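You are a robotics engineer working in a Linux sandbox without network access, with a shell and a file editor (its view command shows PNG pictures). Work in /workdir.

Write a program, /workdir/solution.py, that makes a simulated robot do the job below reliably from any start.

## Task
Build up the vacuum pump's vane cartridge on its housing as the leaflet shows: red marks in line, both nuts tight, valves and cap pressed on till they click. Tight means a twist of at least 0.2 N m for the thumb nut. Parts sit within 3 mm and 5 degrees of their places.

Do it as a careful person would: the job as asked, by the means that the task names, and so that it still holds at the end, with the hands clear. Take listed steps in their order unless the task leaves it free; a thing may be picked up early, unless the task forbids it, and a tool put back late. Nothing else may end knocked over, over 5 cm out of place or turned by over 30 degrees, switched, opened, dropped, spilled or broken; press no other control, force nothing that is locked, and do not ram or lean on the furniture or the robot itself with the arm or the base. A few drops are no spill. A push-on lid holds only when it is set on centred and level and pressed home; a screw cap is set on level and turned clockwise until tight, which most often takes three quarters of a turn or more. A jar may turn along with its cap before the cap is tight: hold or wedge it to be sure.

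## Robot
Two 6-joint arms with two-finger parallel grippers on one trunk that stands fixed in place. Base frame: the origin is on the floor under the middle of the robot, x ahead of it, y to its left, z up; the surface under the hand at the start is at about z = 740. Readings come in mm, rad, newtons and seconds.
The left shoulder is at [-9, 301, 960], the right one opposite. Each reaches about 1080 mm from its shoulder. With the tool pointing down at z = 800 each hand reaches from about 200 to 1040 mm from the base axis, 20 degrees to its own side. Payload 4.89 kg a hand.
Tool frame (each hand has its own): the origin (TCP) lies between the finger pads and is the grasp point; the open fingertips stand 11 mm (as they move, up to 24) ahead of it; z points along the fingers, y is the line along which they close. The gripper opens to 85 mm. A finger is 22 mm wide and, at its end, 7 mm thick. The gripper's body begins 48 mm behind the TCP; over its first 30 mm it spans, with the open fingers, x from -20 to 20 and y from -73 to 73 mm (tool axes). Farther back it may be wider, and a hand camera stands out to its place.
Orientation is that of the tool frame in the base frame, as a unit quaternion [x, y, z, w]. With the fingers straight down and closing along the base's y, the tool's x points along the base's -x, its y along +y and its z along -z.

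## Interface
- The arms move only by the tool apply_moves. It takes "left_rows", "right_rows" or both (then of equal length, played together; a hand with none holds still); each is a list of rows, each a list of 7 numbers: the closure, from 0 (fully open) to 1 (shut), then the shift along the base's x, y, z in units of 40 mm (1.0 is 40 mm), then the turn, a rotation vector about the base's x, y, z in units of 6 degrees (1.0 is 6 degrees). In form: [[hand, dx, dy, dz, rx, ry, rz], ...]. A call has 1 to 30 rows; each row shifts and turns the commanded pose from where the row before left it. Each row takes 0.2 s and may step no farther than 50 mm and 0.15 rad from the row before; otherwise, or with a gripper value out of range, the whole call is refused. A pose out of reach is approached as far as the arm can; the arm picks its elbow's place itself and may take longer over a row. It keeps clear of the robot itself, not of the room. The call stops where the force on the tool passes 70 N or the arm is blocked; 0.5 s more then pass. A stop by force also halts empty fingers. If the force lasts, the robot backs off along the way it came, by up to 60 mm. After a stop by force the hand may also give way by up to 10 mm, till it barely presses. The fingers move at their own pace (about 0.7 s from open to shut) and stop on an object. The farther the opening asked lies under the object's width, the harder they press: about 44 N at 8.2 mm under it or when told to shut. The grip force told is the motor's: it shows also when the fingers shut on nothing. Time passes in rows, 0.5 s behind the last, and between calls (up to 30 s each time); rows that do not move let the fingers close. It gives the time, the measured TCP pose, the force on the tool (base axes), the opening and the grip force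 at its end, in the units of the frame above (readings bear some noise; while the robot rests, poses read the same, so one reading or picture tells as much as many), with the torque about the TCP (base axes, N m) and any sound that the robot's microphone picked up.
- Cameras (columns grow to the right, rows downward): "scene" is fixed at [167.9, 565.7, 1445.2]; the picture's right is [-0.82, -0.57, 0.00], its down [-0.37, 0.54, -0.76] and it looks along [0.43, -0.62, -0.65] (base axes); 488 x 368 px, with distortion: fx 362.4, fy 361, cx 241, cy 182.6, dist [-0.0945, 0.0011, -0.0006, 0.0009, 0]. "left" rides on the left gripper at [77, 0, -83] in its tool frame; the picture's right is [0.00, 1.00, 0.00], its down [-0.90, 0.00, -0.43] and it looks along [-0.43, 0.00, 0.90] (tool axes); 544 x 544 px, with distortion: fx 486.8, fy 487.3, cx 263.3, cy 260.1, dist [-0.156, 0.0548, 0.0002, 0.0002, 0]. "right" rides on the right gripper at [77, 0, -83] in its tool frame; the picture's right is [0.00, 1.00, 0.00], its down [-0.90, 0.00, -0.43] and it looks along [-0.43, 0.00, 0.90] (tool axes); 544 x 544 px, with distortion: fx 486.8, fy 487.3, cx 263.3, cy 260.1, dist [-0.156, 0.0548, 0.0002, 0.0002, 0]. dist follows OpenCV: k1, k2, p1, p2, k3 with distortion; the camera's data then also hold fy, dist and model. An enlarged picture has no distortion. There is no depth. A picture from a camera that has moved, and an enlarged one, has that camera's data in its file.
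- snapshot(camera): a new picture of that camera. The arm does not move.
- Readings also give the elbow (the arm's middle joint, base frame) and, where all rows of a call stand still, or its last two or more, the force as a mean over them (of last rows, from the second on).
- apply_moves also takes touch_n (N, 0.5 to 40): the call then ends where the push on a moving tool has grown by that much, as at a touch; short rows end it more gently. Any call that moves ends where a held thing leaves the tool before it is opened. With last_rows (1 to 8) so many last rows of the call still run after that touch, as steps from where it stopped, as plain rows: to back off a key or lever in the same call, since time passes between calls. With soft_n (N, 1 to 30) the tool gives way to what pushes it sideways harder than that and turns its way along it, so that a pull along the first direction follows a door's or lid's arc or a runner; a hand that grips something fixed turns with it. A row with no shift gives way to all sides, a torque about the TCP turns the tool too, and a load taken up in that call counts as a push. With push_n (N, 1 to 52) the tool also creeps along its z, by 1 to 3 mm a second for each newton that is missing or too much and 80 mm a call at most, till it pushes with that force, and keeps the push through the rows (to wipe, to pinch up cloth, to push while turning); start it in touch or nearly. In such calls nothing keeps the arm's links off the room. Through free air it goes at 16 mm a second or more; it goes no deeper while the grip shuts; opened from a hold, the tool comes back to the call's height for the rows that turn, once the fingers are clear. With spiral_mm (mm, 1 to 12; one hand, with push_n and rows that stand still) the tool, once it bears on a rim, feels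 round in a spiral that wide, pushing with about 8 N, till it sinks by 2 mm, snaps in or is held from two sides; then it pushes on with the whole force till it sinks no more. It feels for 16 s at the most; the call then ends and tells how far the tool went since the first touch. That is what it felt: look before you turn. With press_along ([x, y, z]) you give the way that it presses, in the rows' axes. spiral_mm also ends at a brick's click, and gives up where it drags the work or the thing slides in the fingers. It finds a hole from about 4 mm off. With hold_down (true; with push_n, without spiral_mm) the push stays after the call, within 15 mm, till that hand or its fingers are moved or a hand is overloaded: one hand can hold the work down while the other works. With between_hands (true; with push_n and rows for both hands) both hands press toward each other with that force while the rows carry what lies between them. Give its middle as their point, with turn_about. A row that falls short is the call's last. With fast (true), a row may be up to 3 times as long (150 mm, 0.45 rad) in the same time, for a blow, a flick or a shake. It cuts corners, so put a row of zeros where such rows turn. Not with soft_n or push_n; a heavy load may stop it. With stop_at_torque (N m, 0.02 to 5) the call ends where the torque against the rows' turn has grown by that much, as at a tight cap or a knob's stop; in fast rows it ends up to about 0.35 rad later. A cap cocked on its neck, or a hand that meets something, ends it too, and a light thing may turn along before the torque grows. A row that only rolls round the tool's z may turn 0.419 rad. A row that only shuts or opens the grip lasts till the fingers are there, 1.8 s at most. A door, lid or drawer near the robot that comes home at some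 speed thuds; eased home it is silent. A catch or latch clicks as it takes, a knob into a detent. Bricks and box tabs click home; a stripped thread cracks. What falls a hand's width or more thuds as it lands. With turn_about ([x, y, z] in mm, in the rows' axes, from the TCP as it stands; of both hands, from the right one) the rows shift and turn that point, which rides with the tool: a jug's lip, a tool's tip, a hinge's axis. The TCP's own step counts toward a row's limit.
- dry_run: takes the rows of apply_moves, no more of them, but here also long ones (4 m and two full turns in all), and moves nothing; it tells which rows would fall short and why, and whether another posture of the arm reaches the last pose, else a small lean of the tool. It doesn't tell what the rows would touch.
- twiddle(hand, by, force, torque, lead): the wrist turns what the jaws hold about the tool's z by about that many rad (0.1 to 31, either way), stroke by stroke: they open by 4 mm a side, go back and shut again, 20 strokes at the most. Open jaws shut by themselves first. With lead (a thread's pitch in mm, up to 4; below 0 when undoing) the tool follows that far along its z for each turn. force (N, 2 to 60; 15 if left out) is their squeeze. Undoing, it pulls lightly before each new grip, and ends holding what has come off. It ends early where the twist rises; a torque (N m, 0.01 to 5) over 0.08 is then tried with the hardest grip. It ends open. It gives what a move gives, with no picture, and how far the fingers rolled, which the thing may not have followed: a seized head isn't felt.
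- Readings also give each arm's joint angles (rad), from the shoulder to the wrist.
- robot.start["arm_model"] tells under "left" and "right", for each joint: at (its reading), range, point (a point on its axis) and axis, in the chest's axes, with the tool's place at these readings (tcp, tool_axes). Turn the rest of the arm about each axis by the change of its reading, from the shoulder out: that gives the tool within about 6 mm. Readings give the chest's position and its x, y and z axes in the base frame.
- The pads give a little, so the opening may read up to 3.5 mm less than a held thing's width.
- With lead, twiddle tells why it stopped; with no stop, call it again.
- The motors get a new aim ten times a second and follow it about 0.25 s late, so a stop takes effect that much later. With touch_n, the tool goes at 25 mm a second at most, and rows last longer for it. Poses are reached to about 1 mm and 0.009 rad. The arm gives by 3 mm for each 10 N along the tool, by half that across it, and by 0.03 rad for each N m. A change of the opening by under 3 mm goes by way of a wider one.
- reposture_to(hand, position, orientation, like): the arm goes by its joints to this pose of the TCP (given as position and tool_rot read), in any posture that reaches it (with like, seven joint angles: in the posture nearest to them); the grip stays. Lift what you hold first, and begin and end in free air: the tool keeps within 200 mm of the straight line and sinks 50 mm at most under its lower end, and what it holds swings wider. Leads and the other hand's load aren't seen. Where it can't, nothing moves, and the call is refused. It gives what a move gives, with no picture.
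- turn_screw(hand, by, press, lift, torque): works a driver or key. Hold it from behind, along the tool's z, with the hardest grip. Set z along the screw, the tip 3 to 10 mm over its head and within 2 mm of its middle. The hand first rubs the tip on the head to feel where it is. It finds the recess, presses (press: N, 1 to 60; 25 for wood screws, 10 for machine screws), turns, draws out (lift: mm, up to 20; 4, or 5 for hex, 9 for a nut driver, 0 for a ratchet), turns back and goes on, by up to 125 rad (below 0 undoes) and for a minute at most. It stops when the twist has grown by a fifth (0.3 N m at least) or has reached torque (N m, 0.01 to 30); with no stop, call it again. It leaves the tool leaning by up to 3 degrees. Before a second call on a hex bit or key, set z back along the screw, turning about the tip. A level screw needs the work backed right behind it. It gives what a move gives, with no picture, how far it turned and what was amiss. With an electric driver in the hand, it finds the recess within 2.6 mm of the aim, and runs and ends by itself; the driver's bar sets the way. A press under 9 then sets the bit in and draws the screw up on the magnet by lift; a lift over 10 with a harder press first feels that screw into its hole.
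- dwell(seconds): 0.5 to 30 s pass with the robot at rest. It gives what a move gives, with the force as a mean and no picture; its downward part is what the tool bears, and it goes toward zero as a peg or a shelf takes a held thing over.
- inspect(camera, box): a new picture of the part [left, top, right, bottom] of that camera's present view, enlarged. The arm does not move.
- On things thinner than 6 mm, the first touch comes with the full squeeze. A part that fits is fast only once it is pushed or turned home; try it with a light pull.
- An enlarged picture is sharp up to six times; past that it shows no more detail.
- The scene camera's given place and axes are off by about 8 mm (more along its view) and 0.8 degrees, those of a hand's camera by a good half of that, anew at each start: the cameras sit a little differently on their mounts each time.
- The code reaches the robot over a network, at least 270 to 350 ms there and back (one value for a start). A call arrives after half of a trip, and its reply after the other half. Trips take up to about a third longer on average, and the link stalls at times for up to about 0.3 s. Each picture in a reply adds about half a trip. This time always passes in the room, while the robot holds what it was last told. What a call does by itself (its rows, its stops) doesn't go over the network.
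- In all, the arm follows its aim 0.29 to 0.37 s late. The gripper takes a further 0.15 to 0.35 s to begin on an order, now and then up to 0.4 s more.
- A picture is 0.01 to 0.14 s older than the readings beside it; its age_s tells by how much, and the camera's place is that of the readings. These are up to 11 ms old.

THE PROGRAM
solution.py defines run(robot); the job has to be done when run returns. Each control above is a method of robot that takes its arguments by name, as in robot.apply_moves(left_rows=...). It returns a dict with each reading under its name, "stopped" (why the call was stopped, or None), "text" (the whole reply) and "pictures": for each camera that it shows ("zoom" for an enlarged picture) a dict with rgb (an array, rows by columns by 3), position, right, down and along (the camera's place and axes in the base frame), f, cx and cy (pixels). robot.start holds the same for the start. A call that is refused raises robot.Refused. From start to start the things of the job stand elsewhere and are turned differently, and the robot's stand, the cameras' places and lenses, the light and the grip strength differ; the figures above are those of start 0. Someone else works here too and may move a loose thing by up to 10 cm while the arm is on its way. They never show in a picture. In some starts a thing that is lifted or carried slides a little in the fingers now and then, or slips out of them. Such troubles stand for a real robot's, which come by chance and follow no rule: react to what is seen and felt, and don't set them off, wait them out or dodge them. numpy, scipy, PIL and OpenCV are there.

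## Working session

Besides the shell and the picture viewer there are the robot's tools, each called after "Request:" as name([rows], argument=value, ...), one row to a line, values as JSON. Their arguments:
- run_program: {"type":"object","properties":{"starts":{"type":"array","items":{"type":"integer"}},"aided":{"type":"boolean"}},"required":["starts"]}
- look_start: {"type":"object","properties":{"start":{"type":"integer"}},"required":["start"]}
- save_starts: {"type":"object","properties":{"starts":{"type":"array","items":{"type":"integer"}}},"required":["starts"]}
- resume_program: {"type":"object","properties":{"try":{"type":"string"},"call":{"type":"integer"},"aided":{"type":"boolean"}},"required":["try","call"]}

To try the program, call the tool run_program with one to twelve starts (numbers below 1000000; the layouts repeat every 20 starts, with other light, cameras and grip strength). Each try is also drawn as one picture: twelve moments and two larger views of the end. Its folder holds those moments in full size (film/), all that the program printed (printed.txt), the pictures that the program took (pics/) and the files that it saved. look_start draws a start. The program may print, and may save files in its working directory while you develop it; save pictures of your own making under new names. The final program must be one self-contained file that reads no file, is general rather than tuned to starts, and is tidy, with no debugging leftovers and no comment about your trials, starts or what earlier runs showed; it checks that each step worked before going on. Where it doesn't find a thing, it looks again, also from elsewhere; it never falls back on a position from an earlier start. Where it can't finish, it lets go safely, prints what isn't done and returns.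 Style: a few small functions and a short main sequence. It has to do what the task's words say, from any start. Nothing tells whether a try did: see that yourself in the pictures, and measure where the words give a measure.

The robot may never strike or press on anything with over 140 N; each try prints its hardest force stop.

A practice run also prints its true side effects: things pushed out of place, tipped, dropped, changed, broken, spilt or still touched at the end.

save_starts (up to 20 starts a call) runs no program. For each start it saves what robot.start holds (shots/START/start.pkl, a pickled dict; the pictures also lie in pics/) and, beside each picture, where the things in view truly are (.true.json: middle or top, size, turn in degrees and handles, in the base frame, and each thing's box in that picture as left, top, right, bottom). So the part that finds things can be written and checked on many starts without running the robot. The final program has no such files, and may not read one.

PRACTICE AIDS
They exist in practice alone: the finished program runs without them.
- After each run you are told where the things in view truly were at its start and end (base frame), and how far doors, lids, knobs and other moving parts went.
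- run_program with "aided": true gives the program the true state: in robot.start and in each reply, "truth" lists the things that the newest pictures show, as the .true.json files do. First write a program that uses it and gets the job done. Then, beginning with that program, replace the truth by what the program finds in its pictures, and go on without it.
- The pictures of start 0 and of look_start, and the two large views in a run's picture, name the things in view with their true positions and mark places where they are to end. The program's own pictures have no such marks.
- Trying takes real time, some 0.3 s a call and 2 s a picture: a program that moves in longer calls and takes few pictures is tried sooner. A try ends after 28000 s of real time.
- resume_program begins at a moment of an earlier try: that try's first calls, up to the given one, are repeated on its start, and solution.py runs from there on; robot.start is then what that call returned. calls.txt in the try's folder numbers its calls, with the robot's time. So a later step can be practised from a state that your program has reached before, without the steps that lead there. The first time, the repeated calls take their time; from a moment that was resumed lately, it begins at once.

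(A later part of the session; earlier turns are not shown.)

```bash
cd /workdir && cat src/b_vision.py
```

```text
# ---------------------------------------------------------------- pictures

BROWNNESS = np.array([0.22, -1, 0])  # of warmth, greenness and lightness: what shade does not change


def lookup(image, pixels):
    """An image's values at rows of pixels."""
    if image.dtype == bool:
        return cv2.remap(image.view(np.uint8), np.float32(pixels), None, cv2.INTER_NEAREST)
    return cv2.remap(image, np.float32(pixels), None, cv2.INTER_LINEAR)


@lru_cache(maxsize=5)
def smoothed(view):
    return cv2.GaussianBlur(np.sqrt(view.rgb.astype(np.float32) + 2), (0, 0), 0.8)


@lru_cache(maxsize=3)
def edge_field(view):
    """The edges' direction as a doubled angle, of length near 1 on an edge."""
    dx, dy = (cv2.Sobel(smoothed(view), cv2.CV_32F, i, 1 - i, scale=1 / 8) for i in (1, 0))
    xx, yy, xy = (cv2.transform(first * second, np.ones((1, 3))) for first, second in ((dx, dx), (dy, dy), (dx, dy)))
    return np.dstack([xx - yy, 2 * xy]) / (xx + yy + 0.08)[..., None]


class View:
    """One picture of a hand camera, without distortion, placed by that camera's calibration."""

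    def __init__(self, picture, camera):
        self.camera, self.rgb = camera, picture["rgb"]
        self.given_f, self.centre = picture["f"], np.array([picture["cx"], picture["cy"]])
        if "dist" in picture:
            lens = np.array([[picture["f"], 0, picture["cx"]], [0, picture["fy"], picture["cy"]], [0, 0, 1]])
            pinhole = lens.copy()
            pinhole[1, 1] = picture["f"]
            self.rgb = cv2.undistort(self.rgb, lens, np.array(picture["dist"], float), None, pinhole)
        self.given = np.eye(4)
        self.given[:3, :3] = Rotation.from_matrix(
            np.array([picture["right"], picture["down"], picture["along"]]).T).as_matrix()
        self.given[:3, 3] = picture["position"]

    @property
    def pose(self):
        return nudged(self.given, -self.camera.offset) @ self.camera.error

    @property
    def tool(self):
        return nudged(self.given, -self.camera.offset) @ inverse(MOUNT)

    @property
    def f(self):
        return self.given_f * self.camera.scale

    def project(self, points):
        local = apply(inverse(self.pose), points)
        return local[..., :2] / local[..., 2:] * self.f + self.centre

    def on_plane(self, pixels, z):
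        place = self.pose
        rays = np.c_[(pixels - self.centre) / self.f, np.ones(len(pixels))] @ place[:3, :3].T
        return place[:3, 3] + rays * (z - place[2, 3]) / rays[:, 2:]

    def pixels_per_mm(self, point):
        return self.f / apply(inverse(self.pose), point)[2]

    def share(self, mask, points):
        """The share of these points that falls on the mask."""
        return lookup(mask, self.project(points)[None]).mean()

    @cached_property
    def clear(self):
        """The pixels that neither the border nor the open fingers cover."""
        mask = np.zeros(self.rgb.shape[:2], np.uint8)
        mask[3:-3, 3:-3] = 1
        for side in (-1, 1):
            finger = [(x, side * y, z) for x in (-15, 15) for y in (38, 65) for z in (-35, 15)]
            corners = self.project(apply(self.tool, finger)).astype(np.int32)
            cv2.fillConvexPoly(mask, cv2.convexHull(corners), 0)
        return mask > 0

    def lightness(self, pixels):
        return np.log(lookup(smoothed(self), pixels) ** 2 + 4).mean(-1)

    @cached_property
    def colours(self):
        """Masks of the parts' colours, judged against the bench's wood round about."""
        r, g, b = cv2.split(np.log(cv2.GaussianBlur(self.rgb.astype(np.float32), (0, 0), 0.7) + 6))
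        tones = np.dstack([r - b, g - (r + b) / 2, (r + g + b) / 3])  # warmth, greenness, lightness
        if self.camera.wood is None:
            seen = tones[self.clear]
            self.camera.wood = np.median(seen[seen[:, 0] > np.percentile(seen[:, 0], 40)], axis=0)
        alike = (abs(tones[..., :2] - self.camera.wood[:2]) < [0.15, 0.05]).all(axis=2) & self.clear
        wood = mean = np.median(tones[alike], axis=0) if alike.sum() > 2000 else self.camera.wood
        for limit, spread in ((0.22, 8), (0.15, 3)):
            alike = (abs(tones - wood) < [limit, 0.07, 3 * limit]).all(axis=2) & ((tones - mean) @ BROWNNESS < 0.08)
            weight = cv2.erode(np.float32(alike), np.ones((7, 7)))[..., None]
            sums = cv2.resize(np.dstack([tones * weight, weight]), (68, 68), interpolation=cv2.INTER_AREA)
            sums = cv2.GaussianBlur(sums, (0, 0), spread) + np.float32(1e-3 * np.r_[mean, 1])
            wood = cv2.resize(sums[..., :3] / sums[..., 3:], tones.shape[1::-1])
        warm, green, light = cv2.split(tones - wood)
        masks = {"green": (green > 0.15) & (warm < -0.05) & (light < 0.25),
                 "brass": (green > 0.07) & ((warm > 0.15) | ((light > 0.25) & (warm > -0.2))),
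                 "red": (green < -0.14) & (warm > -0.1), "brown": (abs((tones - wood) @ BROWNNESS - 0.14) < 0.085) & (warm > 0.1),
                 "blue": (warm < -0.7) & (green < 0.1) & (light > -1.3),
                 "steel": (warm < -0.2) & (warm > -0.75) & (abs(green) < 0.16) & (light > -1.1),
                 "black": (light < -0.5) & (abs(green) < 0.14) & (warm < 0.2) & (warm > -0.75),
                 "wood": (abs(warm) < 0.18) & (abs(green) < 0.07) & (light > -0.55)}
        masks = {name: mask & self.clear for name, mask in masks.items()}
        wide = cv2.morphologyEx(masks["wood"].astype(np.uint8), cv2.MORPH_OPEN, np.ones((5, 5)))
        _, labels, stats, _ = cv2.connectedComponentsWithStats(wide)
        masks["wood"] = (wide > 0) & (stats[labels, cv2.CC_STAT_AREA] > 3000)
        return masks


MOUNT = pose(77, 0, -83, pitch=-25.5) @ pose(yaw=90)


class Camera:
    """What is learnt about a hand camera: its true mount and focal length, and the wood's colour."""

    def __init__(self):
        self.error, self.scale, self.wood = np.eye(4), 1.0, None
        self.offset, self.offsets = np.zeros(3), []

    def view(self, picture, tool_position):
        view = View(picture, self)
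        self.offsets.append((view.given @ inverse(MOUNT))[:3, 3] - tool_position)
        self.offset = np.median(self.offsets, axis=0)
        return view


# ---------------------------------------------------------------- fitting edge models

def showing(edges, eye):
    """Which samples show from the eye, or from each of several eyes."""
    first, second, crease = (eye @ edges[:, k].T > (edges[:, 0] * edges[:, k]).sum(1) for k in (2, 3, 4))
    return (first ^ second) | crease


def measure(view, edges, reach):
    """Look across each showing sample for the picture's edge.

    Gives the points, how their pixels move across the edge as they move, the edges' distances
    in pixels and their weights."""
    place = view.pose
    edges = edges[showing(edges, place[:3, 3])]
    pixels = view.project(edges[:, 0])
    along = view.project(edges[:, 0] + 0.1 * edges[:, 1]) - pixels
    along /= np.linalg.norm(along, axis=1, keepdims=True)
    across = along[:, ::-1] * [-1, 1]
    steps = np.arange(-np.ceil(reach) - 1, np.ceil(reach) + 1.1, 0.5)
    profile = sum(lookup(smoothed(view), (pixels + k * along)[:, None] + across[:, None] * steps[:, None])
                  for k in (-1.2, 0, 1.2)) / 3
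    slope, steps = np.linalg.norm(profile[:, 2:] - profile[:, :-2], axis=2), steps[1:-1]
    peaks = (slope[:, 1:-1] >= slope[:, :-2]) & (slope[:, 1:-1] >= slope[:, 2:])
    best = (peaks * np.sqrt(slope[:, 1:-1]) * np.exp(-(steps[1:-1] / reach) ** 2)).argmax(1)
    rows = np.arange(len(best))
    before, peak, after = (slope[rows, best + k] for k in range(3))
    gaps = steps[best + 1] + np.clip(0.25 * (before - after) / np.minimum(before - 2 * peak + after, -1e-6), -1, 1)
    inside = ((pixels > reach + 2) & (pixels < len(view.rgb) - reach - 3)).all(1)
    weights = np.clip((peak - 0.1) / 0.3, 0, 1) * peaks[rows, best] * inside
    depth = (edges[:, 0] - place[:3, 3]) @ place[:3, 2]
    gradient = np.c_[across * view.f, -(across * (pixels - view.centre)).sum(1)] @ place[:3, :3].T
    return edges[:, 0], gradient / depth[:, None], gaps, weights


def solve(jacobian, gaps, weights, sigmas, done, spread):
    """A robust least-squares step; sigmas say how far each value may go from its first guess."""
    free = np.flatnonzero(sigmas)
    jacobian, stiffness, step = jacobian[:, free], np.asarray(sigmas, float)[free] ** -2, np.zeros(len(sigmas))
    for k in (3, 2, 1.5, 1, 1, 1):
        weighted = jacobian.T * (weights / (1 + ((gaps - jacobian @ step[free]) / (k * spread)) ** 2) ** 2)
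        step[free] = np.linalg.solve(weighted @ jacobian + np.diag(stiffness), weighted @ gaps - stiffness * done[free])
    return step


def motion_jacobian(points, gradient, frame):
    """How the samples' pixels move with a shift along, and a turn about, the frame's axes."""
    return np.c_[gradient @ frame[:3, :3], np.radians(np.cross(points - frame[:3, 3], gradient)) @ frame[:3, :3]]


def fit(views, kind, guess, sigmas, reach, axes=np.eye(4), pivot=(0, 0, 0)):
    """Fit a part's pose to pictures; its score is the share of the model that lies on edges."""
    found, done, frame = guess, np.zeros(6), axes.copy()
    scale = views[0].pixels_per_mm(guess[:3, 3])
    near = max(1.0, 0.25 * scale)
    for pixels in np.geomspace(max(reach * scale, 2 * near), 2 * near, 5):
        frame[:3, 3] = apply(found, pivot)
        points, gradient, gaps, weights = map(
            np.concatenate, zip(*[measure(view, moved(kind.edges, found), pixels) for view in views]))
        step = solve(motion_jacobian(points, gradient, frame), gaps, weights, sigmas, done, 0.4 * pixels)
        done += step
        found = nudged(frame, frame[:3, :3] @ step[:3], frame[:3, :3] @ step[3:]) @ inverse(frame) @ found
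    hits = [weights * np.exp(-(gaps / near) ** 2)
            for _, _, gaps, weights in (measure(view, moved(kind.edges, found), 2 * near) for view in views)]
    return Part(kind, found, np.concatenate(hits).mean())


def matches(view, field, edges, spots, turns):
    """How well a model's edges run along the picture's when it stands at each of some spots.

    It is turned the same way at all of them, or in its own way at each."""
    place = view.pose
    shown = showing(edges, ((place[:3, 3] - spots)[:, None] @ turns)[:, 0])
    edges, shown = edges[shown.any(0)], shown[:, shown.any(0)]
    points, tangents = (np.float32(place[:3, :3].T @ turns) @ np.float32(edges[:, k].T) for k in (0, 1))
    x, y, z = (points + np.float32(apply(inverse(place), spots))[..., None]).swapaxes(0, 1)
    x, y = x / z, y / z
    dx, dy = tangents[:, 0] - x * tangents[:, 2], tangents[:, 1] - y * tangents[:, 2]
    seen = lookup(field, np.dstack([v * float(view.f) + float(centre) for v, centre in zip((x, y), view.centre)]))
    match = (seen[..., 0] * (dy * dy - dx * dx) - seen[..., 1] * 2 * dx * dy) / (dx * dx + dy * dy + 1e-9)
    return (match * shown).sum(1) / shown.sum(1)


def blurred_edges(view, point, blur):
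    """A picture's edge field, blurred by so many mm at a point."""
    return cv2.GaussianBlur(edge_field(view), (0, 0), max(0.6, blur * view.pixels_per_mm(point)))


def scan(view, edges, spots, yaws, step):
    """Try a model at all spots and yaws; gives each spot's best score and yaw."""
    field = blurred_edges(view, spots.mean(0), 0.4 * step)
    scores = [np.concatenate([matches(view, field, edges, some, pose(yaw=yaw)[None, :3, :3])
                              for some in np.array_split(spots, len(spots) // 1000 + 1)]) for yaw in yaws]
    return np.max(scores, axis=0), np.asarray(yaws)[np.argmax(scores, axis=0)]


def guesses(view, kind, mask, z, limit):
    """The likeliest poses of a kind that stands at height z with its top on the mask."""
    a, b, r, height = kind.size
    step = np.clip(b / 7, 0.8, 3.5)
    scale = view.pixels_per_mm(view.on_plane(view.centre[None], z)[0])
    window, stride = int(max(3, 2 * b * scale)), max(1, int(step * scale))
    rows, columns = np.nonzero(cv2.blur(np.float32(mask), (window, window))[::stride, ::stride] > 0.27)
    if not 0 < len(rows) < 30000:
        return []
    spots = view.on_plane(np.c_[columns, rows] * stride, z + height) - height * UP
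    edges, yaws = kind.edges, np.arange(0, 180, 12.0 if a < 20 else 4.0)
    if r == b:
        edges, yaws = prism(a, b, r, 0, height, 28), [0.0]
    elif b > 20:
        edges, yaws = rim(a, b, r, height, 36), np.arange(0, 180, 6.0)
    scores, yaws = scan(view, edges, spots, yaws, step)
    found = []
    while len(found) < limit and scores.max() > 0.22:
        best = scores.argmax()
        found.append(pose(*spots[best], yaw=yaws[best]))
        scores[np.linalg.norm(spots - spots[best], axis=1) < max(b, 4)] = 0
    return found


def settle_guess(view, kind, guess):
    """Fit a kind that stands flat near a rough pose, trying each way round that it may stand."""
    starts = [guess]
    if kind.period == 360:
        starts.append(guess @ pose(yaw=180))
    elif kind.period and kind.size[2] == kind.size[1]:
        centre = fit([view], kind, guess, (3, 3, 0, 0, 0, 0), 2).pose[:3, 3]
        starts = [pose(*centre, yaw=scan(view, kind.edges, centre[None], np.arange(0, 180, 4.0), 1)[1][0])]
    sigmas = (3, 3, 0, 0, 0, 10 if kind.period else 0)
    reach = np.clip(kind.size[1] / 8, 1.2, 3)
    return max((fit([view], kind, start, sigmas, reach) for start in starts), key=lambda part: part.score)


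def identify(view, family, guess):
    """Which of a family of look-alikes fits best where the first one was guessed."""
    top = view.project(apply(guess, family[0].height * UP))[None]
    starts = [view.on_plane(top, guess[2, 3] + kind.height)[0] - kind.height * UP for kind in family]
    return max((settle_guess(view, kind, pose(*start, yaw=heading(guess))) for kind, start in zip(family, starts)),
               key=lambda part: part.score)


def fringe(view, part, margin):
    """Pixels at a margin in mm round a part's silhouette, one for each direction."""
    pixels = view.project(np.vstack([surround(part, 0, z, 64) for z in (0, part.size[3])]))
    directions = outline(1, 1, 1, 24)[1][:, :2]
    reach = pixels @ directions.T
    scale = view.pixels_per_mm(part.pose[:3, 3])
    weights = np.exp((reach - reach.max(0)) / (0.3 * scale))
    return ((weights / weights.sum(0)).T @ pixels + directions * margin * scale)[None]


def looks_right(view, part):
    """Whether a part is in full view, of its own colour and stands out from what is round it."""
    kind, colour = part.kind, view.colours[part.kind.colour]
    face = surround(part, -min(2.0, kind.size[1] * 0.6), kind.height - 0.5)
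    if view.share(view.clear, surround(part, 0, kind.height)) < 0.85 or view.share(colour, face) < 0.5:
        return False
    if kind.colour == "steel":
        return True
    inside, outside = fringe(view, part, -1.2), fringe(view, part, 2.5)
    if lookup(colour, inside).mean() < (0.75 if kind.period else 0.5):
        return False
    if kind.colour == "black":
        contrast = view.lightness(outside) - view.lightness(inside)
        return np.percentile(contrast, 15 if kind.period else 45) > 0.15
    return lookup(colour, outside).mean() < 0.4


def silhouettes(view, solids, floor, grow):
    mask = np.zeros(view.rgb.shape[:2], np.uint8)
    for solid in solids:
        count = int(24 + solid.size[0])
        points = np.vstack([surround(solid, grow, z, count) for z in (0, solid.size[3] + grow)])
        points[:, 2] = np.maximum(points[:, 2], floor)
        points = points[apply(inverse(view.pose), points)[:, 2] > 20]
        if len(points):
            cv2.fillConvexPoly(mask, cv2.convexHull(np.int32(view.project(points).round())), 1)
    return mask > 0


def detect(view, family, z, free, limit=5):
    """All parts of a family of look-alikes that stand at height z on the free pixels."""
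    mask = view.colours[family[0].colour] & free
    found = [identify(view, family, guess) for guess in guesses(view, family[0], mask, z, limit)]
    return strongest([part for part in found if part.score > 0.42 and looks_right(view, part)
                      and view.share(free, np.vstack([surround(part, -1, z) for z in (1, part.size[3])])) > 0.6])


def strongest(parts):
    kept = []
    for part in sorted(parts, key=lambda part: -part.score):
        if not any(overlap(part, other) and not stacked(part, other) for other in kept):
            kept.append(part)
    return kept


def refind(view, kind, guess, radius, turn=0.0):
    """Find a part again that stands within some way of a guess."""
    step = np.clip(kind.size[1] / 12, 0.7, 1.5)
    span = np.arange(-radius, radius + step, step)
    shifts = np.array([(x, y, 0) for x in span for y in span])
    edges = np.vstack([kind.edges, kind.all_round]) @ guess[:3, :3].T
    scores, yaws = scan(view, edges, guess[:3, 3] + shifts, np.arange(-turn, turn + 1, 2.0), step)
    best = np.argmax(scores - 0.08 * np.linalg.norm(shifts, axis=1) / radius)
    return fit([view], kind, nudged(guess, shifts[best], yaws[best] * UP), (3, 3, 0, 0, 0, 5 * bool(kind.period)), 1.5 * step)


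def find_over(view, kind, seat, height):
    """Find a part by its top, at its seat or up to some height over it."""
    top = kind.above(kind.height - (9 if kind is DOWEL else 3))
    spots = seat[:3, 3] + np.outer(np.arange(-1, height, 0.5), UP)
    scores, _ = scan(view, top.edges, spots, [heading(seat)], 1)
    starts = [seat, pose(*spots[scores.argmax()], heading(seat))]
    found = [fit([view], top, start, (0.6, 0.6, 2, 0, 0, 2 if kind.period else 0), 1.3) for start in starts]
    return found[1] if found[1].score > found[0].score + 0.1 else found[0]


def shows_colour(view, part, expected=False):
    """Whether a part's place on the stack has the part's colour; less will do where it is expected."""
    kind = part.kind
    if kind.name != SHORT_VANE.name:
        face = surround(part, -min(2.0, kind.size[1] * 0.6), kind.height - 0.3)
        return kind.colour == "steel" or view.share(view.colours[kind.colour], face) > 0.25
    # A black vane shows in its dark slot only by the still darker lines along its sides.
    across = np.array([[(x, y, kind.height) for y in np.linspace(-6, 6, 49)] for x in np.linspace(-2, 2, 9)])
    light = view.lightness(view.project(apply(part.pose, across)))
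    near, far = np.median(light[:, :8]), np.median(light[:, -8:])
    say("slot", np.median(light.min(1)) - max(near, far), near - far)
    return abs(near - far) < 0.2 and np.median(light.min(1)) < max(near, far) - (1.15 if expected else 1.35)


def skin(kind, margin):
    """Points at a margin from the sides of a kind's body, in the kind's frame."""
    body = Part(kind, np.eye(4)).body
    heights = np.linspace(1, body.size[3] - 1, int(body.size[3] / 8) + 2)
    return np.vstack([surround(body, margin - body.size[0] / 2 * (z < body.kind.neck), z, 8) for z in heights])


def resting(kind, tries, ground):
    """Origins and turns of a kind that is let down on the ground at rows of x, y, yaw, pitch and roll."""
    turns = Rotation.from_euler("ZYX", tries[:, 2:], degrees=True).as_matrix()
    origins = tries[:, :3] * [1, 1, 0] - turns[..., 2] * kind.height / 2
    points = skin(kind, 0) @ turns.swapaxes(1, 2) + origins[:, None]
    origins[:, 2] += (ground(points) - points[..., 2]).max(1)
    return origins, turns


def evolve(views, evidence, kind, spot, radius, ground):
    """Likely poses near a spot of a kind that may lean, from a search that narrows round by round."""
    chance, length, tilts = np.random.default_rng(0), max(kind.size[0], kind.height / 2, 12), np.array([1, not kind.round])
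    count = int(500 * length)
    tries = np.c_[spot[:2] + chance.uniform(-radius, radius, (count, 2)), chance.uniform(0, 360, count),
                  chance.normal(0, 20, (count, 2)) * tilts * (chance.random((count, 1)) < 0.7)]
    for spread in np.geomspace(3, 0.3, 12):
        origins, turns = resting(kind, tries, ground)
        inside = skin(kind, -1.3) @ turns.swapaxes(1, 2) + origins[:, None]
        scores = np.mean([lookup(signs, view.project(inside)).mean(1) for view, signs in zip(views, evidence)], axis=0)
        best = np.argsort(-scores)[:count // 4]
        scores = 0.15 * spread * scores[best] - 0.001 * np.hypot(*tries[best, 3:].T) + np.mean(
            [matches(view, blurred_edges(view, spot, 0.4 * spread), kind.all_round, origins[best], turns[best])
             for view in views], axis=0)
        best = best[np.argsort(-scores)[:50]]
        steps = chance.normal(0, spread, (550, 5)) * np.r_[0.6, 0.6, 50 / length, tilts * 70 / length]
        way = np.radians(np.tile(tries[best, 2], 11))
        steps[:, :2] += np.c_[np.cos(way), np.sin(way)] * chance.normal(0, spread * (kind.size[0] // 12), (550, 1))
        if spread < 1.4:
            yield pose(*origins[best[0]], *tries[best[0], 2:])
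        tries = np.vstack([tries[best], np.tile(tries[best], (11, 1)) + steps])
        tries[:, 3:] = tries[:, 3:].clip(-48, 48)


def polish(views, kind, guess, ground):
    """A kind fitted to several pictures, leaning and level, each with how many edges it accounts for."""
    shape, free = replace(kind, edges=kind.all_round), (3 * (not kind.round or not kind.righted), 3, 3)
    part = fit(views, shape, guess, (1, 1, 1, *free), 1, guess, kind.height / 2 * UP)
    level = pose(*part.middle[:2], ground(part.middle[None, None])[0, 0], heading(part.pose))
    for place, trust in ((part.pose, 0.85), (fit(views, shape, level, (1, 1, 0, 0, 0, 3), 1).pose, 1)):
        scores = np.array([fit([view], shape, place, (0.3, 0.3, 0.3, 0, 0, 0), 0.7).score for view in views])
        counts = [showing(shape.edges, apply(inverse(place), view.pose[:3, 3])).sum() for view in views]
        yield Part(kind, place, np.sort(scores)[-2:].mean()), (trust * scores - 0.3) @ counts


def find_fallen(views, evidence, kind, spot, radius, ground):
    """A part near a spot, or its look-alike, in whichever posture accounts for the most edges."""
    postures = [each for kind in (kind, *[COLLAR] * (kind is SHORT_VANE)) for each in (kind, *FALLEN.get(kind, []))]
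    found = [entry for each in postures for guess in evolve(views, evidence, each, spot, radius, ground)
             for entry in polish(views, each, guess, ground)]
    say("postures", [(round(gain), round(float(p.score), 2), round(leaning(p.pose))) for p, gain in [max(found[k:k + 16], key=lambda e: e[1]) for k in range(0, len(found), 16)]])
    part, gain = max(found, key=lambda entry: entry[1])
    inside = apply(part.pose, skin(part.kind, -1.3))
    coloured = max(view.share(view.colours[kind.colour], inside) for view in views)
    unknown = max(view.share(signs > 0, inside) for view, signs in zip(views, evidence))
    say("colour", [round(float(view.share(view.colours[kind.colour], inside)), 2) for view in views], unknown)
    if part.kind is kind and kind.size[0] > 15 and not part.tilted:
        part = settle_guess(views[len(views) // 2], kind, part.pose)
    possible = gain > 20 and coloured > 0.35 and (part.kind is not DOWEL or part.tilted)
    return replace(part, score=(part.score + 0.25 * unknown - 0.05) * possible)


def housings(view, bench):
    """What may be the housing: a steel plate of its pattern on a dark flange."""
    found = []
    dark = view.colours["black"] | view.colours["blue"]
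    wide = cv2.morphologyEx(np.uint8(dark), cv2.MORPH_OPEN, np.ones((5, 5)))
    near = cv2.distanceTransform(1 - wide, cv2.DIST_L2, 3) < 40
    for guess in guesses(view, HOUSING, view.colours["steel"] & near, bench + HOUSING_HEIGHT, 4):
        part = max((fit([view], HOUSING, guess @ pose(yaw=yaw), (4, 4, 8, 0, 0, 10), 4) for yaw in (0, 180)),
                   key=lambda part: part.score)
        part.score *= view.share(dark, surround(part, 10, FLANGE_HEIGHT - HOUSING_HEIGHT)) ** 0.5
        found.append(part)
    return found


def calibrate(views, housing):
    """Fit one camera's mount and focal length, and the housing's pose, to views of the housing."""
    camera, done = views[0].camera, np.zeros(11)
    sigmas = np.array([15, 15, 25, 1.5, 1.5, 1.5, 0.6, 30, 30, 30, 10])

    def sighted(view, depth):
        camera.error, camera.scale = pose(z=depth), 1.0
        return fit([view], HOUSING, refind(view, HOUSING, housing, 24, 2).pose, (5, 5, 8, 1, 1, 2), 3)

    depth = max((0, -12, 12, -24, 24), key=lambda depth: sighted(views[1], depth).score)
    seen = [sighted(view, depth).pose for view in views]
    for reach in (12, 8, 5, 4, 3, 3):
        blocks = []
        for view, own in zip(views, seen):
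            points, gradient, gaps, weights = measure(view, moved(HOUSING.edges, own), reach)
            gaps += (gradient * (points - apply(housing @ inverse(own), points))).sum(1)
            depth = apply(inverse(view.pose), points)[:, 2]
            zoom = -0.01 * depth * (gradient @ view.pose[:3, 2])
            body = motion_jacobian(points, gradient, pose(*housing[:3, 3]))[:, [0, 1, 2, 5]]
            blocks.append((np.c_[-motion_jacobian(points, gradient, view.pose), zoom, body], gaps, weights))
        jacobian, gaps, weights = map(np.concatenate, zip(*blocks))
        step = solve(jacobian, gaps, weights * 0.2, sigmas, done, 0.35 * reach)
        done += step
        camera.error = camera.error @ nudged(np.eye(4), step[:3], step[3:6])
        camera.scale *= 1 + step[6] / 100
        housing = nudged(housing, step[7:10], step[10] * UP)
        seen = [housing] * len(views)
    return fit(views, HOUSING, housing, np.zeros(6), 0)
```

```bash
cd /workdir && cat dev/log.sh; cat dev/debug.py; grep -n "70 N\|met something\|left the fingers\|Stopped\|will not\|no longer\|not where\|missed\|no room\|not as it\|FELL" runs/018_*/printed.txt | cut -c1-220
```

```text
#!/bin/sh
# dev/log.sh RUN START FROMCALL TOCALL : compact log, repeated search lines folded
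awk -v a=$3 -v b=$4 '{ if ($1 ~ /^c[0-9]+$/) n=substr($1,2)+0; if (n>=a && n<=b) { if ($3=="search") { k=$0; sub(/^c[0-9]+ [0-9]+s /,"",k); sub(/\[v[0-9]+\].*/,"",k); if (k==last) next; last=k } else last=""; print } }' runs/$1_start$2/printed.txt | sed -e 's/array//g; s/np.float64//g; s/  */ /g' | cut -c1-${5:-210}


# ---- dev only
import pickle, time, re, traceback, sys, base64, zlib
np.set_printoptions(precision=2, suppress=True, linewidth=200)
_N, _CALLS, _T, _SPY = [0], [0], [0.0], []
_KINDS = [SEAL, TALL_ROTOR, SHORT_ROTOR, TALL_STATOR, SHORT_STATOR, TALL_VANE, SHORT_VANE, MIDDLE_PLATE, COVER, DOWEL, COLLAR, NUT, CAP, VALVE, HOUSING, RACK]
_KINDS += [f for k in _KINDS for f in FALLEN.get(k, [])]
def _kid(kind): return next(i for i, k in enumerate(_KINDS) if k.name == kind.name and k.size == kind.size and np.allclose(k.turn, kind.turn))
def say(*words, view=None, parts=(), views=(), ctx=None):
    tag = ""
    if ctx:
        job, part, radius = ctx; tag = f"[e{_CALLS[0]}]"
        pickle.dump(dict(bench={k: _pack(v) for k, v in vars(job.bench).items()}, part=_pack(part), index=next((i for i, p in enumerate(job.bench.parts) if p is part), None), radius=radius, seen=_pack(parts[0]), truth=_SPY[0].truth,
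                         views=[(v.picture, v.camera.error, v.camera.scale, v.camera.offset, v.camera.wood) for v in views]), open(f"e{_CALLS[0]:04d}.pkl", "wb"))
        tag += " T:" + str([(t["centre"], t.get("tilt")) for t in _SPY[0].truth or [] if t["name"] == words[1]])
    if view is not None:
        _N[0] += 1; tag = f"[v{_N[0]}]"
        im = view.rgb[..., ::-1].copy()
        for p in (parts if words[0] == "search" else parts[:1]):
            e = moved(p.kind.edges, p.pose); e = e[showing(e, view.pose[:3, 3])]
            for u in view.project(e[:, 0]):
                if abs(u).max() < 2000: cv2.circle(im, (int(u[0] * 8), int(u[1] * 8)), 6, (0, 255, 0), -1, cv2.LINE_AA, 3)
        cv2.imwrite(f"v{_N[0]:03d}.jpg", im)
        pickle.dump((words[0], view.picture, view.camera.error, view.camera.scale, view.camera.offset, view.camera.wood, [(_kid(p.kind), p.pose, p.score) for p in parts], _SPY[0].truth), open(f"v{_N[0]:03d}.pkl", "wb"))
        if _SPY[0].truth and words[0] in ("check", "search"):
            tag += " T:" + str([(t["centre"], t.get("tilt")) for t in _SPY[0].truth if t["name"] == words[1]])
    print(f"c{_CALLS[0]} {_T[0]:.0f}s", *[f"{w:.2f}" if isinstance(w, float) else w for w in words], tag, flush=True)
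_view_init = View.__init__
def _init(self, picture, camera):
    _view_init(self, picture, camera); self.picture = dict(picture)
View.__init__ = _init
def _pack(x):
    if isinstance(x, Part): return ("P", _kid(x.kind), x.pose, float(x.score), x.sunk)
    if isinstance(x, Solid): return ("S", x.pose, x.size)
    if isinstance(x, Grip): return ("G", _kid(x.kind), x.pose, x.width, x.opened)
    if isinstance(x, set): return ("K", [_kid(k) for k in x])
    if isinstance(x, list): return [_pack(v) for v in x]
    if isinstance(x, tuple) and isinstance(x[0], Kind): return ("D", _kid(x[0]), x[1])
    return x
def _unpack(x):
    if isinstance(x, list): return [_unpack(v) for v in x]
    if isinstance(x, tuple) and isinstance(x[0], str):
        return {"P": lambda k, *r: Part(_KINDS[k], *r), "S": Solid, "G": lambda k, *r: Grip(_KINDS[k], *r), "D": lambda k, at: (_KINDS[k], at), "K": lambda l: {_KINDS[k] for k in l}}[x[0]](*x[1:])
    return x
def checkpoint(job):
    state = dict(bench={k: _pack(v) for k, v in vars(job.bench).items()}, todo=len(job.todo), arm=job.arms.index(job.arm),
                 arms=[(dict(vars(a.camera), offsets=a.camera.offsets[-9:]), a.housing, a.opening, _pack(a.held), {k: (v if k != "rgb" else [0] * len(v)) for k, v in a.lens.items()}, a.base) for a in job.arms])
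    pickle.dump(state, open(f"state_{_CALLS[0]:04d}.pkl", "wb"))
    if job.todo and not job.arm.held: say("== step", len(STEPS) - len(job.todo), job.todo[0].kind.name)
def restore(job, state):
    job.bench = Bench.__new__(Bench); vars(job.bench).update({k: _unpack(v) for k, v in state["bench"].items()})
    job.todo, job.arm = STEPS[len(STEPS) - state["todo"]:], job.arms[state["arm"]]
    for a, (cam, a.housing, a.opening, held, a.lens, a.base) in zip(job.arms, state["arms"]):
        vars(a.camera).update(cam); a.held = _unpack(held)
class _Spy:
    def __init__(s, robot): s.r = robot; s.start = robot.start; s.Refused = robot.Refused; s.truth = None; _SPY.append(s)
    def __getattr__(s, name):
        def call(**a):
            _CALLS[0] += 1
            r = getattr(s.r, name)(**a)
            _T[0] = r.get("t", _T[0])
            heard = [(k, v) for k, v in r.items() if "sound" in k or "heard" in k]
            if (r.get("stopped") and "as much as was asked" not in r["stopped"]) or heard: say("  !", name, (r.get("stopped") or "")[:110], heard)
            if r.get("truth"): s.truth = r["truth"]
            return r
        return call
STATE = None
_run = run
def run(robot):
    t = time.process_time()
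    if STATE:
        robot.start["pictures"] = {"left": None, "right": None}
        def explore(job): restore(job, pickle.loads(zlib.decompress(base64.b64decode(STATE)))); resumed(job)
        Job.explore = explore
    try: _run(_Spy(robot))
    except Exception: traceback.print_exc(file=sys.stdout)
    say("cpu", time.process_time() - t)
    print("." * 1100)
def resumed(job): pass
runs/018_start145/printed.txt:55:the middle plate is not where it seemed to be
runs/018_start145/printed.txt:185:c416 1207s twiddled 882.70 None 15.71 
runs/018_start146/printed.txt:13:the shaft seal is not where it seemed to be
runs/018_start147/printed.txt:8:the fingers missed the shaft seal
runs/018_start147/printed.txt:30:the tall rotor is not where it seemed to be
runs/018_start147/printed.txt:146:the dowel pin is not where it seemed to be
runs/018_start147/printed.txt:161:the dowel pin has left the fingers
runs/018_start147/printed.txt:186:the dowel pin will not go into its place
runs/018_start147/printed.txt:212:the dowel pin will not go into its place
runs/018_start147/printed.txt:238:the dowel pin will not go into its place
runs/018_start147/printed.txt:264:the dowel pin will not go into its place
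runs/018_start147/printed.txt:290:the dowel pin will not go into its place
runs/018_start147/printed.txt:300:the dowel pin is not where it seemed to be
runs/018_start147/printed.txt:308:the dowel pin has left the fingers
runs/018_start147/printed.txt:338:the dowel pin will not go into its place
runs/018_start147/printed.txt:364:the dowel pin will not go into its place
runs/018_start147/printed.txt:390:the dowel pin will not go into its place
runs/018_start147/printed.txt:416:the dowel pin will not go into its place
runs/018_start147/printed.txt:442:the dowel pin will not go into its place
runs/018_start147/printed.txt:462:the dowel pin will not go into its place
runs/018_start147/printed.txt:463:Stopped, as the dowel pin could not be set in its place. Not done: dowel pin, dowel pin, spacer collar, spacer collar, thumb nut, thumb nut, bearing cap, exhaust valve, exhaust valve.
runs/018_start150/printed.txt:19:the tall rotor has left the fingers
runs/018_start150/printed.txt:61:the middle plate has left the fingers
runs/018_start150/printed.txt:161:the thumb nut has left the fingers
runs/018_start150/printed.txt:177:the thumb nut has left the fingers
runs/018_start151/printed.txt:76:the short stator is not where it seemed to be
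runs/018_start154/printed.txt:10:the shaft seal is not where it seemed to be
runs/018_start154/printed.txt:96:the short vane has left the fingers
runs/018_start154/printed.txt:255:the exhaust valve has left the fingers
runs/018_start154/printed.txt:265:Stopped, as 46 is not a number from 0.5 to 40. Not done: exhaust valve.
runs/018_start157/printed.txt:60:the middle plate is not where it seemed to be
runs/018_start157/printed.txt:67:there is no room to take the middle plate
runs/018_start157/printed.txt:74:there is no room to take the middle plate
runs/018_start157/printed.txt:86:there is no room to take the middle plate
runs/018_start157/printed.txt:98:there is no room to take the middle plate
runs/018_start157/printed.txt:110:there is no room to take the middle plate
runs/018_start157/printed.txt:122:there is no room to take the middle plate
runs/018_start157/printed.txt:134:there is no room to take the middle plate
runs/018_start157/printed.txt:146:there is no room to take the middle plate
runs/018_start157/printed.txt:158:there is no room to take the middle plate
runs/018_start157/printed.txt:170:there is no room to take the middle plate
runs/018_start157/printed.txt:182:there is no room to take the middle plate
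runs/018_start157/printed.txt:194:there is no room to take the middle plate
runs/018_start157/printed.txt:206:there is no room to take the middle plate
runs/018_start157/printed.txt:218:there is no room to take the middle plate
runs/018_start157/printed.txt:219:Stopped, as the middle plate could not be set in its place. Not done: middle plate, short rotor, short stator, short vane, short vane, end cover, dowel pin, dowel pin, spacer collar, spa
runs/018_start158/printed.txt:27:the fingers met something beside the tall stator
runs/018_start158/printed.txt:87:c223 571s   ! apply_moves stopped in row 9 (right hand): the force on the tool passed its limit at 70 N (the readings are from after the [] 
runs/018_start158/printed.txt:88:the right arm stopped in row 9 (right hand): the force on the tool passed its limit at 70 N (the readings are from after the stop); the commanded pose is now the measured one
runs/018_start158/printed.txt:95:the short vane is no longer there
runs/018_start158/printed.txt:132:the fingers missed the short vane
runs/018_start158/printed.txt:209:c446 1259s twiddled 881.70 None 15.71 
runs/018_start158/printed.txt:249:the fingers met something beside the exhaust valve
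runs/018_start159/printed.txt:95:the short vane has left the fingers
```

```bash
cd /workdir && dev/log.sh 018 154 470 560 230
```

```text
c470 1442s off by [-0.17 -0.59 -0.5 ] [0. 0. 0.07] 
c471 1444s lowered 0.50 
c472 1446s ! apply_moves [('heard', 'snap')] 
c472 1446s pressed 22 870.40 1 
c476 1452s check exhaust valve True [-0.15 -0.1 -0.4 ] 0.00 0.95 [v46]
c476 1452s rotor [-0.43 -0.19] 0.47 
c476 1452s == step 19 exhaust valve 
c478 1463s plan (7, 7, 7, 12) [ 692.58 -239.42 739.71] -0.00 right plain direct 
c480 1475s look exhaust valve 12 right [ 692.58 -239.42 739.71] [ 0.34 -0.12 0. ] 0.79 [v47]
c486 1483s gripped 13.70 room 2.84 grip [ 7. -0. 30.2] 0 27.00 slip [-0.04 0.18 -0.21] 
c489 1492s off by [ 0.34 -0.26 0.73] [-0.01 0.23 -0.07] 
c490 1493s ! apply_moves stopped in row 4 (right hand): the force on the tool changed by as much as was asked; the commanded pose now l [('heard', 'snap')] 
c490 1493s lowered 4.70 
c491 1500s wiggled [0.36 0.04 4.4 ] [ 0.35 -0.21 -0.07] 
c492 1507s wiggled [0.26 0.04 4.4 ] [ 0.24 -0.33 -0.18] 
c493 1514s wiggled [0.26 0.04 4.4 ] [ 0.24 -0.33 -0.18] 
c494 1515s ! apply_moves [('heard', 'pop')] 
c497 1520s off by [-0.26 -0.08 -0.47] [-0.24 0.22 -0.07] 
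c498 1522s ! apply_moves stopped in row 4 (right hand): the force on the tool changed by as much as was asked; the commanded pose now l [('heard', 'snap')] 
c498 1522s lowered 4.40 
c499 1529s wiggled [0.36 0.14 4.4 ] [ 0.01 -0.23 -0.18] 
c500 1536s wiggled [0.26 0.14 4.4 ] [ 0.12 -0.22 -0.18] 
c501 1542s wiggled [0.26 0.14 4.4 ] [ 0.01 -0.34 -0.18] 
c502 1544s ! apply_moves [('heard', 'pop')] 
c504 1548s off by [-0.56 0.07 0.46] [ 0.01 -0.34 -0.18] 
c505 1549s ! apply_moves stopped in row 4 (right hand): the force on the tool changed by as much as was asked; the commanded pose now l [('heard', 'snap')] 
c505 1549s lowered 4.60 
c506 1556s wiggled [0.16 0.24 4.6 ] [-0.2 -0.58 -0.18] 
c507 1563s wiggled [0.06 0.24 4.6 ] [-0.2 -0.7 -0.18] 
c508 1570s wiggled [0.06 0.24 4.6 ] [-0.08 -0.81 -0.18] 
c509 1571s ! apply_moves stopped in row 2 (right hand): the held thing left the tool; the commanded pose is now the measured one [('heard', 'pop')] 
the exhaust valve has left the fingers
c509 1571s recover [ 741.7 -174. 900.4] 4.10 
c513 1576s check exhaust valve False [ 0.2 0.02 -0.07] 0.00 0.94 [v48]
c515 1583s plan (7, 7, 7, 12) [ 734.82 -177.14 841.63] -90.00 right plain direct 
c517 1589s look exhaust valve 12 right [ 734.82 -177.14 841.63] [-0.07 -0.08 0. ] 0.99 [v49]
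c521 1595s ! apply_moves [('heard', 'snap')] 
c521 1595s gripped 13.60 room 2.49 grip [ 7. -0. 30.2] 0 22.00 slip [-0.21 0.24 -0.33] 
c522 1596s lowered 0.23 
c523 1599s pressed 22 871.80 0 
c524 1601s pressed 34 871.90 0 
Stopped, as 46 is not a number from 0.5 to 40. Not done: exhaust valve.
c526 1604s ! apply_moves stopped in row 5 (right hand): the force on the tool passed its limit at 72 N (the readings are from after the [('heard', 'pop')] 
c527 1608s cpu 189.43 
......................................................................................................................................................................................................................................
```

```bash
cd /workdir && cat runs/01[5-8]_*/printed.txt | grep -o "('heard', '[^']*')" | sort | uniq -c; dev/log.sh 018 157 130 180 230; echo ------; dev/log.sh 018 158 55 100 230; echo -----; dev/log.sh 018 158 205 330 230
```

```text
      4 ('heard', 'pop')
     57 ('heard', 'snap')
    143 ('heard', 'thud')
      2 ('heard', 'thud, thud')
c132 302s check tall vane True [0.09 0.16 0.6 ] -0.19 0.70 [v10]
c132 302s rotor [0.17 0.69] -0.12 
c132 302s == step 5 middle plate 
c135 316s plan (48.0, 29.0, 11.0, 10.0) [923.75 215.92 739.48] 3.35 left None None 
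c135 316s drag middle plate [923.75 215.92 739.48] [923.75 215.92 773.4 ] [-28.01 35.22 0. ] 
c137 325s look middle plate 10.00 left [923.75 215.92 739.48] [-0.02 0.2 0. ] 0.92 [v11]
c141 337s dragged [-25.03 32.08 0.45] 
c144 342s search middle plate [((48.0, 29.0, 11.0, 10.0), ([899., 248., 739.]), 0.9)] [] [v12]
c150 354s postures [(222, 0.83, 0)] 
c150 354s colour [0.33, 0.88, 0.38] 0.88 
c150 354s examined middle plate [898.51 248.09 744.48] 8 10.00 [898.86 248.43 744.48] 0 1.07 [e150] T:[]
c150 354s plan (48.0, 29.0, 11.0, 10.0) [898.86 248.43 739.48] 3.43 left plain direct 
c152 361s look middle plate 10.00 left [898.86 248.43 739.48] [1.98 1.87 0. ] 0.03 [v13]
c158 374s postures [(-35, 0.14, 50)] 
c158 374s colour [0.5, 0.5, 0.04] 0.50 
c158 374s examined middle plate [898.86 248.43 744.48] 16 10.00 [897.17 229.54 777.24] 50 0.00 [e158] T:[]
the middle plate is not where it seemed to be
c158 374s recover [759.4 231.6 905.7] 85.30 
c162 384s search middle plate [((48.0, 29.0, 11.0, 10.0), ([961., 198., 739.]), 0.77)] [] [v14]
c168 396s postures [(67, 0.58, 0)] 
c168 396s colour [0.0, 0.83, 0.0] 0.83 
c168 396s examined middle plate [961.26 198.49 744.48] 8 10.00 [962.16 198.43 744.48] 0 1.04 [e168] T:[]
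c168 396s plan (48.0, 29.0, 11.0, 10.0) [962.16 198.43 739.48] 2.63 left None None 
there is no room to take the middle plate
c168 396s recover [759.4 181.5 906.2] 85.30 
c172 409s search middle plate [((48.0, 29.0, 11.0, 10.0), ([961., 199., 739.]), 0.78)] [] [v15]
c178 421s postures [(70, 0.6, 0)] 
c178 421s colour [0.0, 0.83, 0.04] 0.83 
c178 421s examined middle plate [961.26 198.59 744.48] 8 10.00 [961.84 198.76 744.48] 0 1.06 [e178] T:[]
c178 421s plan (48.0, 29.0, 11.0, 10.0) [961.84 198.76 739.48] 2.66 left None None 
there is no room to take the middle plate
c178 421s recover [759.6 181.3 905.9] 85.30 
------
c57 130s gripped 21.80 room 6.00 grip [ 0. 0. 27.54] 0 35.00 slip [-0.45 0.01 -0.79] 
c61 140s off by [ 0.36 -0.13 -0. ] [-0.36 0.2 -0.09] 
c65 147s off by [-0.33 -0.15 0.9 ] [ 0. -0.26 0.42] 
c66 149s lowered 1.89 
c70 156s tamped 0.39 
c73 161s check shaft seal True [ 0.03 -0.41 0.68] 0.00 0.62 [v2]
c73 161s rotor [0. 0.] -0.00 
c73 161s == step 1 tall rotor 
c76 169s plan (17.7, 17.7, 17.7, 23.8) [682.08 129.57 739.65] 29.70 left plain direct 
c78 173s look tall rotor 23.80 left [682.08 129.57 739.65] [0.64 0.26 0. ] 0.71 [v3]
c82 180s gripped 35.00 room 6.00 grip [ 0. 0. 34.93] 0 48.40 slip [-0.48 -0.49 0.14] 
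c85 188s off by [0.25 0.17 1.1 ] [-0.15 0.06 0.12] 
c86 192s lowered 31.80 
c87 198s wiggled [ 0.69 -0.34 11.3 ] [0.17 0.19 0.12] 
c88 205s wiggled [ 0.59 -0.04 -0.1 ] [ 0.06 0.15 -0.24] 
c92 213s check tall rotor True [-0.13 -0.91 1.55] -0.47 0.77 [v4]
c92 213s rotor [-0.25 -0.03] -0.49 
c92 213s == step 2 tall stator 
c95 222s plan (48.0, 29.0, 11.0, 24.0) [750.14 41.29 739.65] 170.92 right plain direct 
c97 225s look tall stator 24.00 right [750.14 41.29 739.65] [0.25 0.26 0. ] 0.60 [v5]
the fingers met something beside the tall stator
c99 229s recover [749.8 40.7 769.9] 71.20 
-----
c205 478s plan (48.0, 29.0, 11.0, 16.0) [482.93 -75.22 739.65] -99.19 right plain direct 
c207 481s look short stator 16.00 right [482.93 -75.22 739.65] [0.16 0.46 0. ] 0.65 [v16]
c211 488s gripped 57.90 room 6.00 grip [ 0. -0. 22.68] 0 71.00 slip [-0.25 0.07 0.27] 
c214 495s off by [ 0.16 0.13 -1. ] [-0.24 0.08 -0.18] 
c215 499s lowered 4.30 
c216 506s wiggled [-0.5 0.42 -0. ] [-0.32 0.16 -0.01] 
c220 515s check short stator True [-0.32 -0.83 0.86] 0.04 0.79 [v17]
c220 515s rotor [-0.3 -0.23] 0.37 
c220 515s == step 8 short vane 
c222 543s plan (6.25, 1.95, 0.5, 15.6) [ 682.02 -118.82 751.65] 118.41 right plain ((0.0), (-120.0)) 
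c223 571s ! apply_moves stopped in row 9 (right hand): the force on the tool passed its limit at 70 N (the readings are from after the [] 
the right arm stopped in row 9 (right hand): the force on the tool passed its limit at 70 N (the readings are from after the stop); the commanded pose is now the measured one
c223 571s recover [ 671.2 -118.1 849.6] 30.10 
c227 577s check short vane False [0.58 0.25 0.21] -0.47 0.69 [v18]
c227 577s slot -0.9095018 -0.01887989 
c233 590s postures [(44, 0.72, 0), (17, 0.49, 0), (41, 0.7, 0), (3, 0.32, 0), (47, 0.71, 2)] 
c233 590s colour [0.92, 0.29, 0.33] 0.00 
c233 590s examined short vane [ 682.02 -118.82 759.45] 8 16 [ 682.87 -119.09 759.6 ] 2 0.66 [e233] T:[]
the short vane is no longer there
c233 590s recover [ 680.5 -141.1 905.8] 84.70 
c237 612s check short vane False [0.47 0.16 0.1 ] -0.20 0.80 [v19]
c237 612s slot -0.8785918 -0.025046349 
c239 615s search short vane [((6.25, 1.95, 0.5, 15.6), ([ 517., -194., 740.]), 0.7)] [] [v20]
c240 615s search short vane [((6.25, 1.95, 0.5, 15.6), ([ 517., -194., 740.]), 0.7)] [v21]
c242 621s search short vane [((6.25, 1.95, 0.5, 15.6), ([ 517., -194., 740.]), 0.7)] [] [v22]
c243 621s search short vane [((6.25, 1.95, 0.5, 15.6), ([ 517., -194., 740.]), 0.7)] [v23]
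c245 630s search short vane [((6.25, 1.95, 0.5, 15.6), ([ 517., -194., 740.]), 0.6)] [[711.0, -180.0, 745.0], [516.0, -195.0, 745.0]] [v24]
c253 647s postures [(51, 0.81, 0), (8, 0.55, 45), (42, 0.74, 0), (-16, 0.24, 0), (-6, 0.38, 4)] 
c253 647s colour [1.0, 1.0, 1.0] 1.00 
c253 647s examined short vane [ 515.47 -194.06 744.65] 11.12 15.60 [ 516.84 -193.83 747.45] 0 1.01 [e253] T:[]
c255 663s search short vane [((6.25, 1.95, 0.5, 15.6), ([ 517., -194., 740.]), 1.01)] [] [v25]
c256 663s search short vane [((6.25, 1.95, 0.5, 15.6), ([ 517., -194., 740.]), 1.01)] [v26]
c260 675s search short vane [((6.25, 1.95, 0.5, 15.6), ([ 517., -194., 740.]), 1.01)] [[663.0, 332.0, 745.0]] [v28]
c264 683s search short vane [((6.25, 1.95, 0.5, 15.6), ([ 517., -194., 740.]), 1.01)] [] [v29]
c265 683s search short vane [((6.25, 1.95, 0.5, 15.6), ([ 517., -194., 740.]), 1.01), ((7.8, 1.95, 0.5, 12.5), ([ 683., -120., 752.]), 0.76)] [v30]
c271 701s postures [(49, 0.78, 0), (9, 0.56, 44), (41, 0.77, 0), (-21, 0.23, 0), (-5, 0.38, 6)] 
c271 701s colour [1.0, 1.0, 1.0] 1.00 
c271 701s examined short vane [ 516.84 -193.83 747.45] 8 15.60 [ 516.97 -193.78 747.45] 0 0.98 [e271] T:[]
c271 701s plan (6.25, 1.95, 0.5, 15.6) [ 516.97 -193.78 739.65] 172.77 right plain direct 
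c273 719s look short vane 15.60 right [ 516.97 -193.78 739.65] [0.31 0.02 0. ] 0.87 [v31]
c277 725s gripped 3.90 room 6.00 grip [-4. -0. 31.11] 0 16.90 slip [-0.04 0.8 -0.06] 
c280 734s off by [-0.32 -0.15 0.51] [-0.16 0.32 0.1 ] 
c281 736s lowered -0.44 
c285 744s check short vane True [ 0.57 0.06 -0.74] 0.08 0.52 [v32]
c285 744s slot -1.480581 -0.022624493 
c285 744s slot -1.4977462 -0.02119112 
c285 744s rotor [ 0.1 -0.42] 0.75 
c285 744s == step 9 short vane 
c291 758s postures [(57, 0.85, 0), (19, 0.58, 0), (40, 0.69, 0), (1, 0.32, 0), (30, 0.58, 3)] 
c291 758s colour [1.0, 0.0, 0.96] 0.00 
c291 758s examined short vane [ 682.52 -119.71 757.9 ] 8 15.60 [ 681.86 -118.66 759.45] 0 0.80 [e291] T:[]
c291 758s plan (6.25, 1.95, 0.5, 15.6) [ 681.86 -118.66 751.65] -61.97 right plain ((0.0), (-120.0)) 
c293 793s look short vane 15.60 right [ 681.86 -118.66 751.65] [0.81 0.13 0. ] 0.75 [v33]
c300 803s gripped 3.80 room 1.34 grip [-7.33 0. 33.01] 12 25.41 slip [-0.1 -0.05 -0.11] 
the fingers missed the short vane
c300 803s recover [ 668.7 -117.6 782.4] 3.80 
c304 810s check short vane False [-0.39 0.15 0.46] -0.46 0.75 [v34]
c304 810s slot -0.99214435 -0.03136301 
c306 813s search short vane [] [] [v35]
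c307 813s search short vane [] [v36]
c309 820s search short vane [] [] [v37]
c310 820s search short vane [((7.8, 1.95, 0.5, 12.5), ([ 681., -118., 752.]), 0.71)] [v38]
c316 837s postures [(49, 0.78, 0), (20, 0.78, 36), (48, 0.8, 0), (-2, 0.31, 0), (16, 0.55, 2)] 
c316 837s colour [1.0, 0.96, 0.92] 0.00 
c316 837s examined short vane [ 681.25 -117.65 757.9 ] 8 15.60 [ 679.5 -118.24 759.45] 0 0.73 [e316] T:[]
c316 837s plan (6.25, 1.95, 0.5, 15.6) [ 679.5 -118.24 751.65] -4.68 right plain ((0.0), (-120.0)) 
c318 859s look short vane 15.60 right [ 679.5 -118.24 751.65] [0.21 0.12 0. ] 0.82 [v39]
c321 864s gripped 4.10 room 4.58 grip [-7.33 0. 32.82] 12 16.90 slip [ 0.15 -0.16 -0.18] 
c324 874s lowered -0.39 
```

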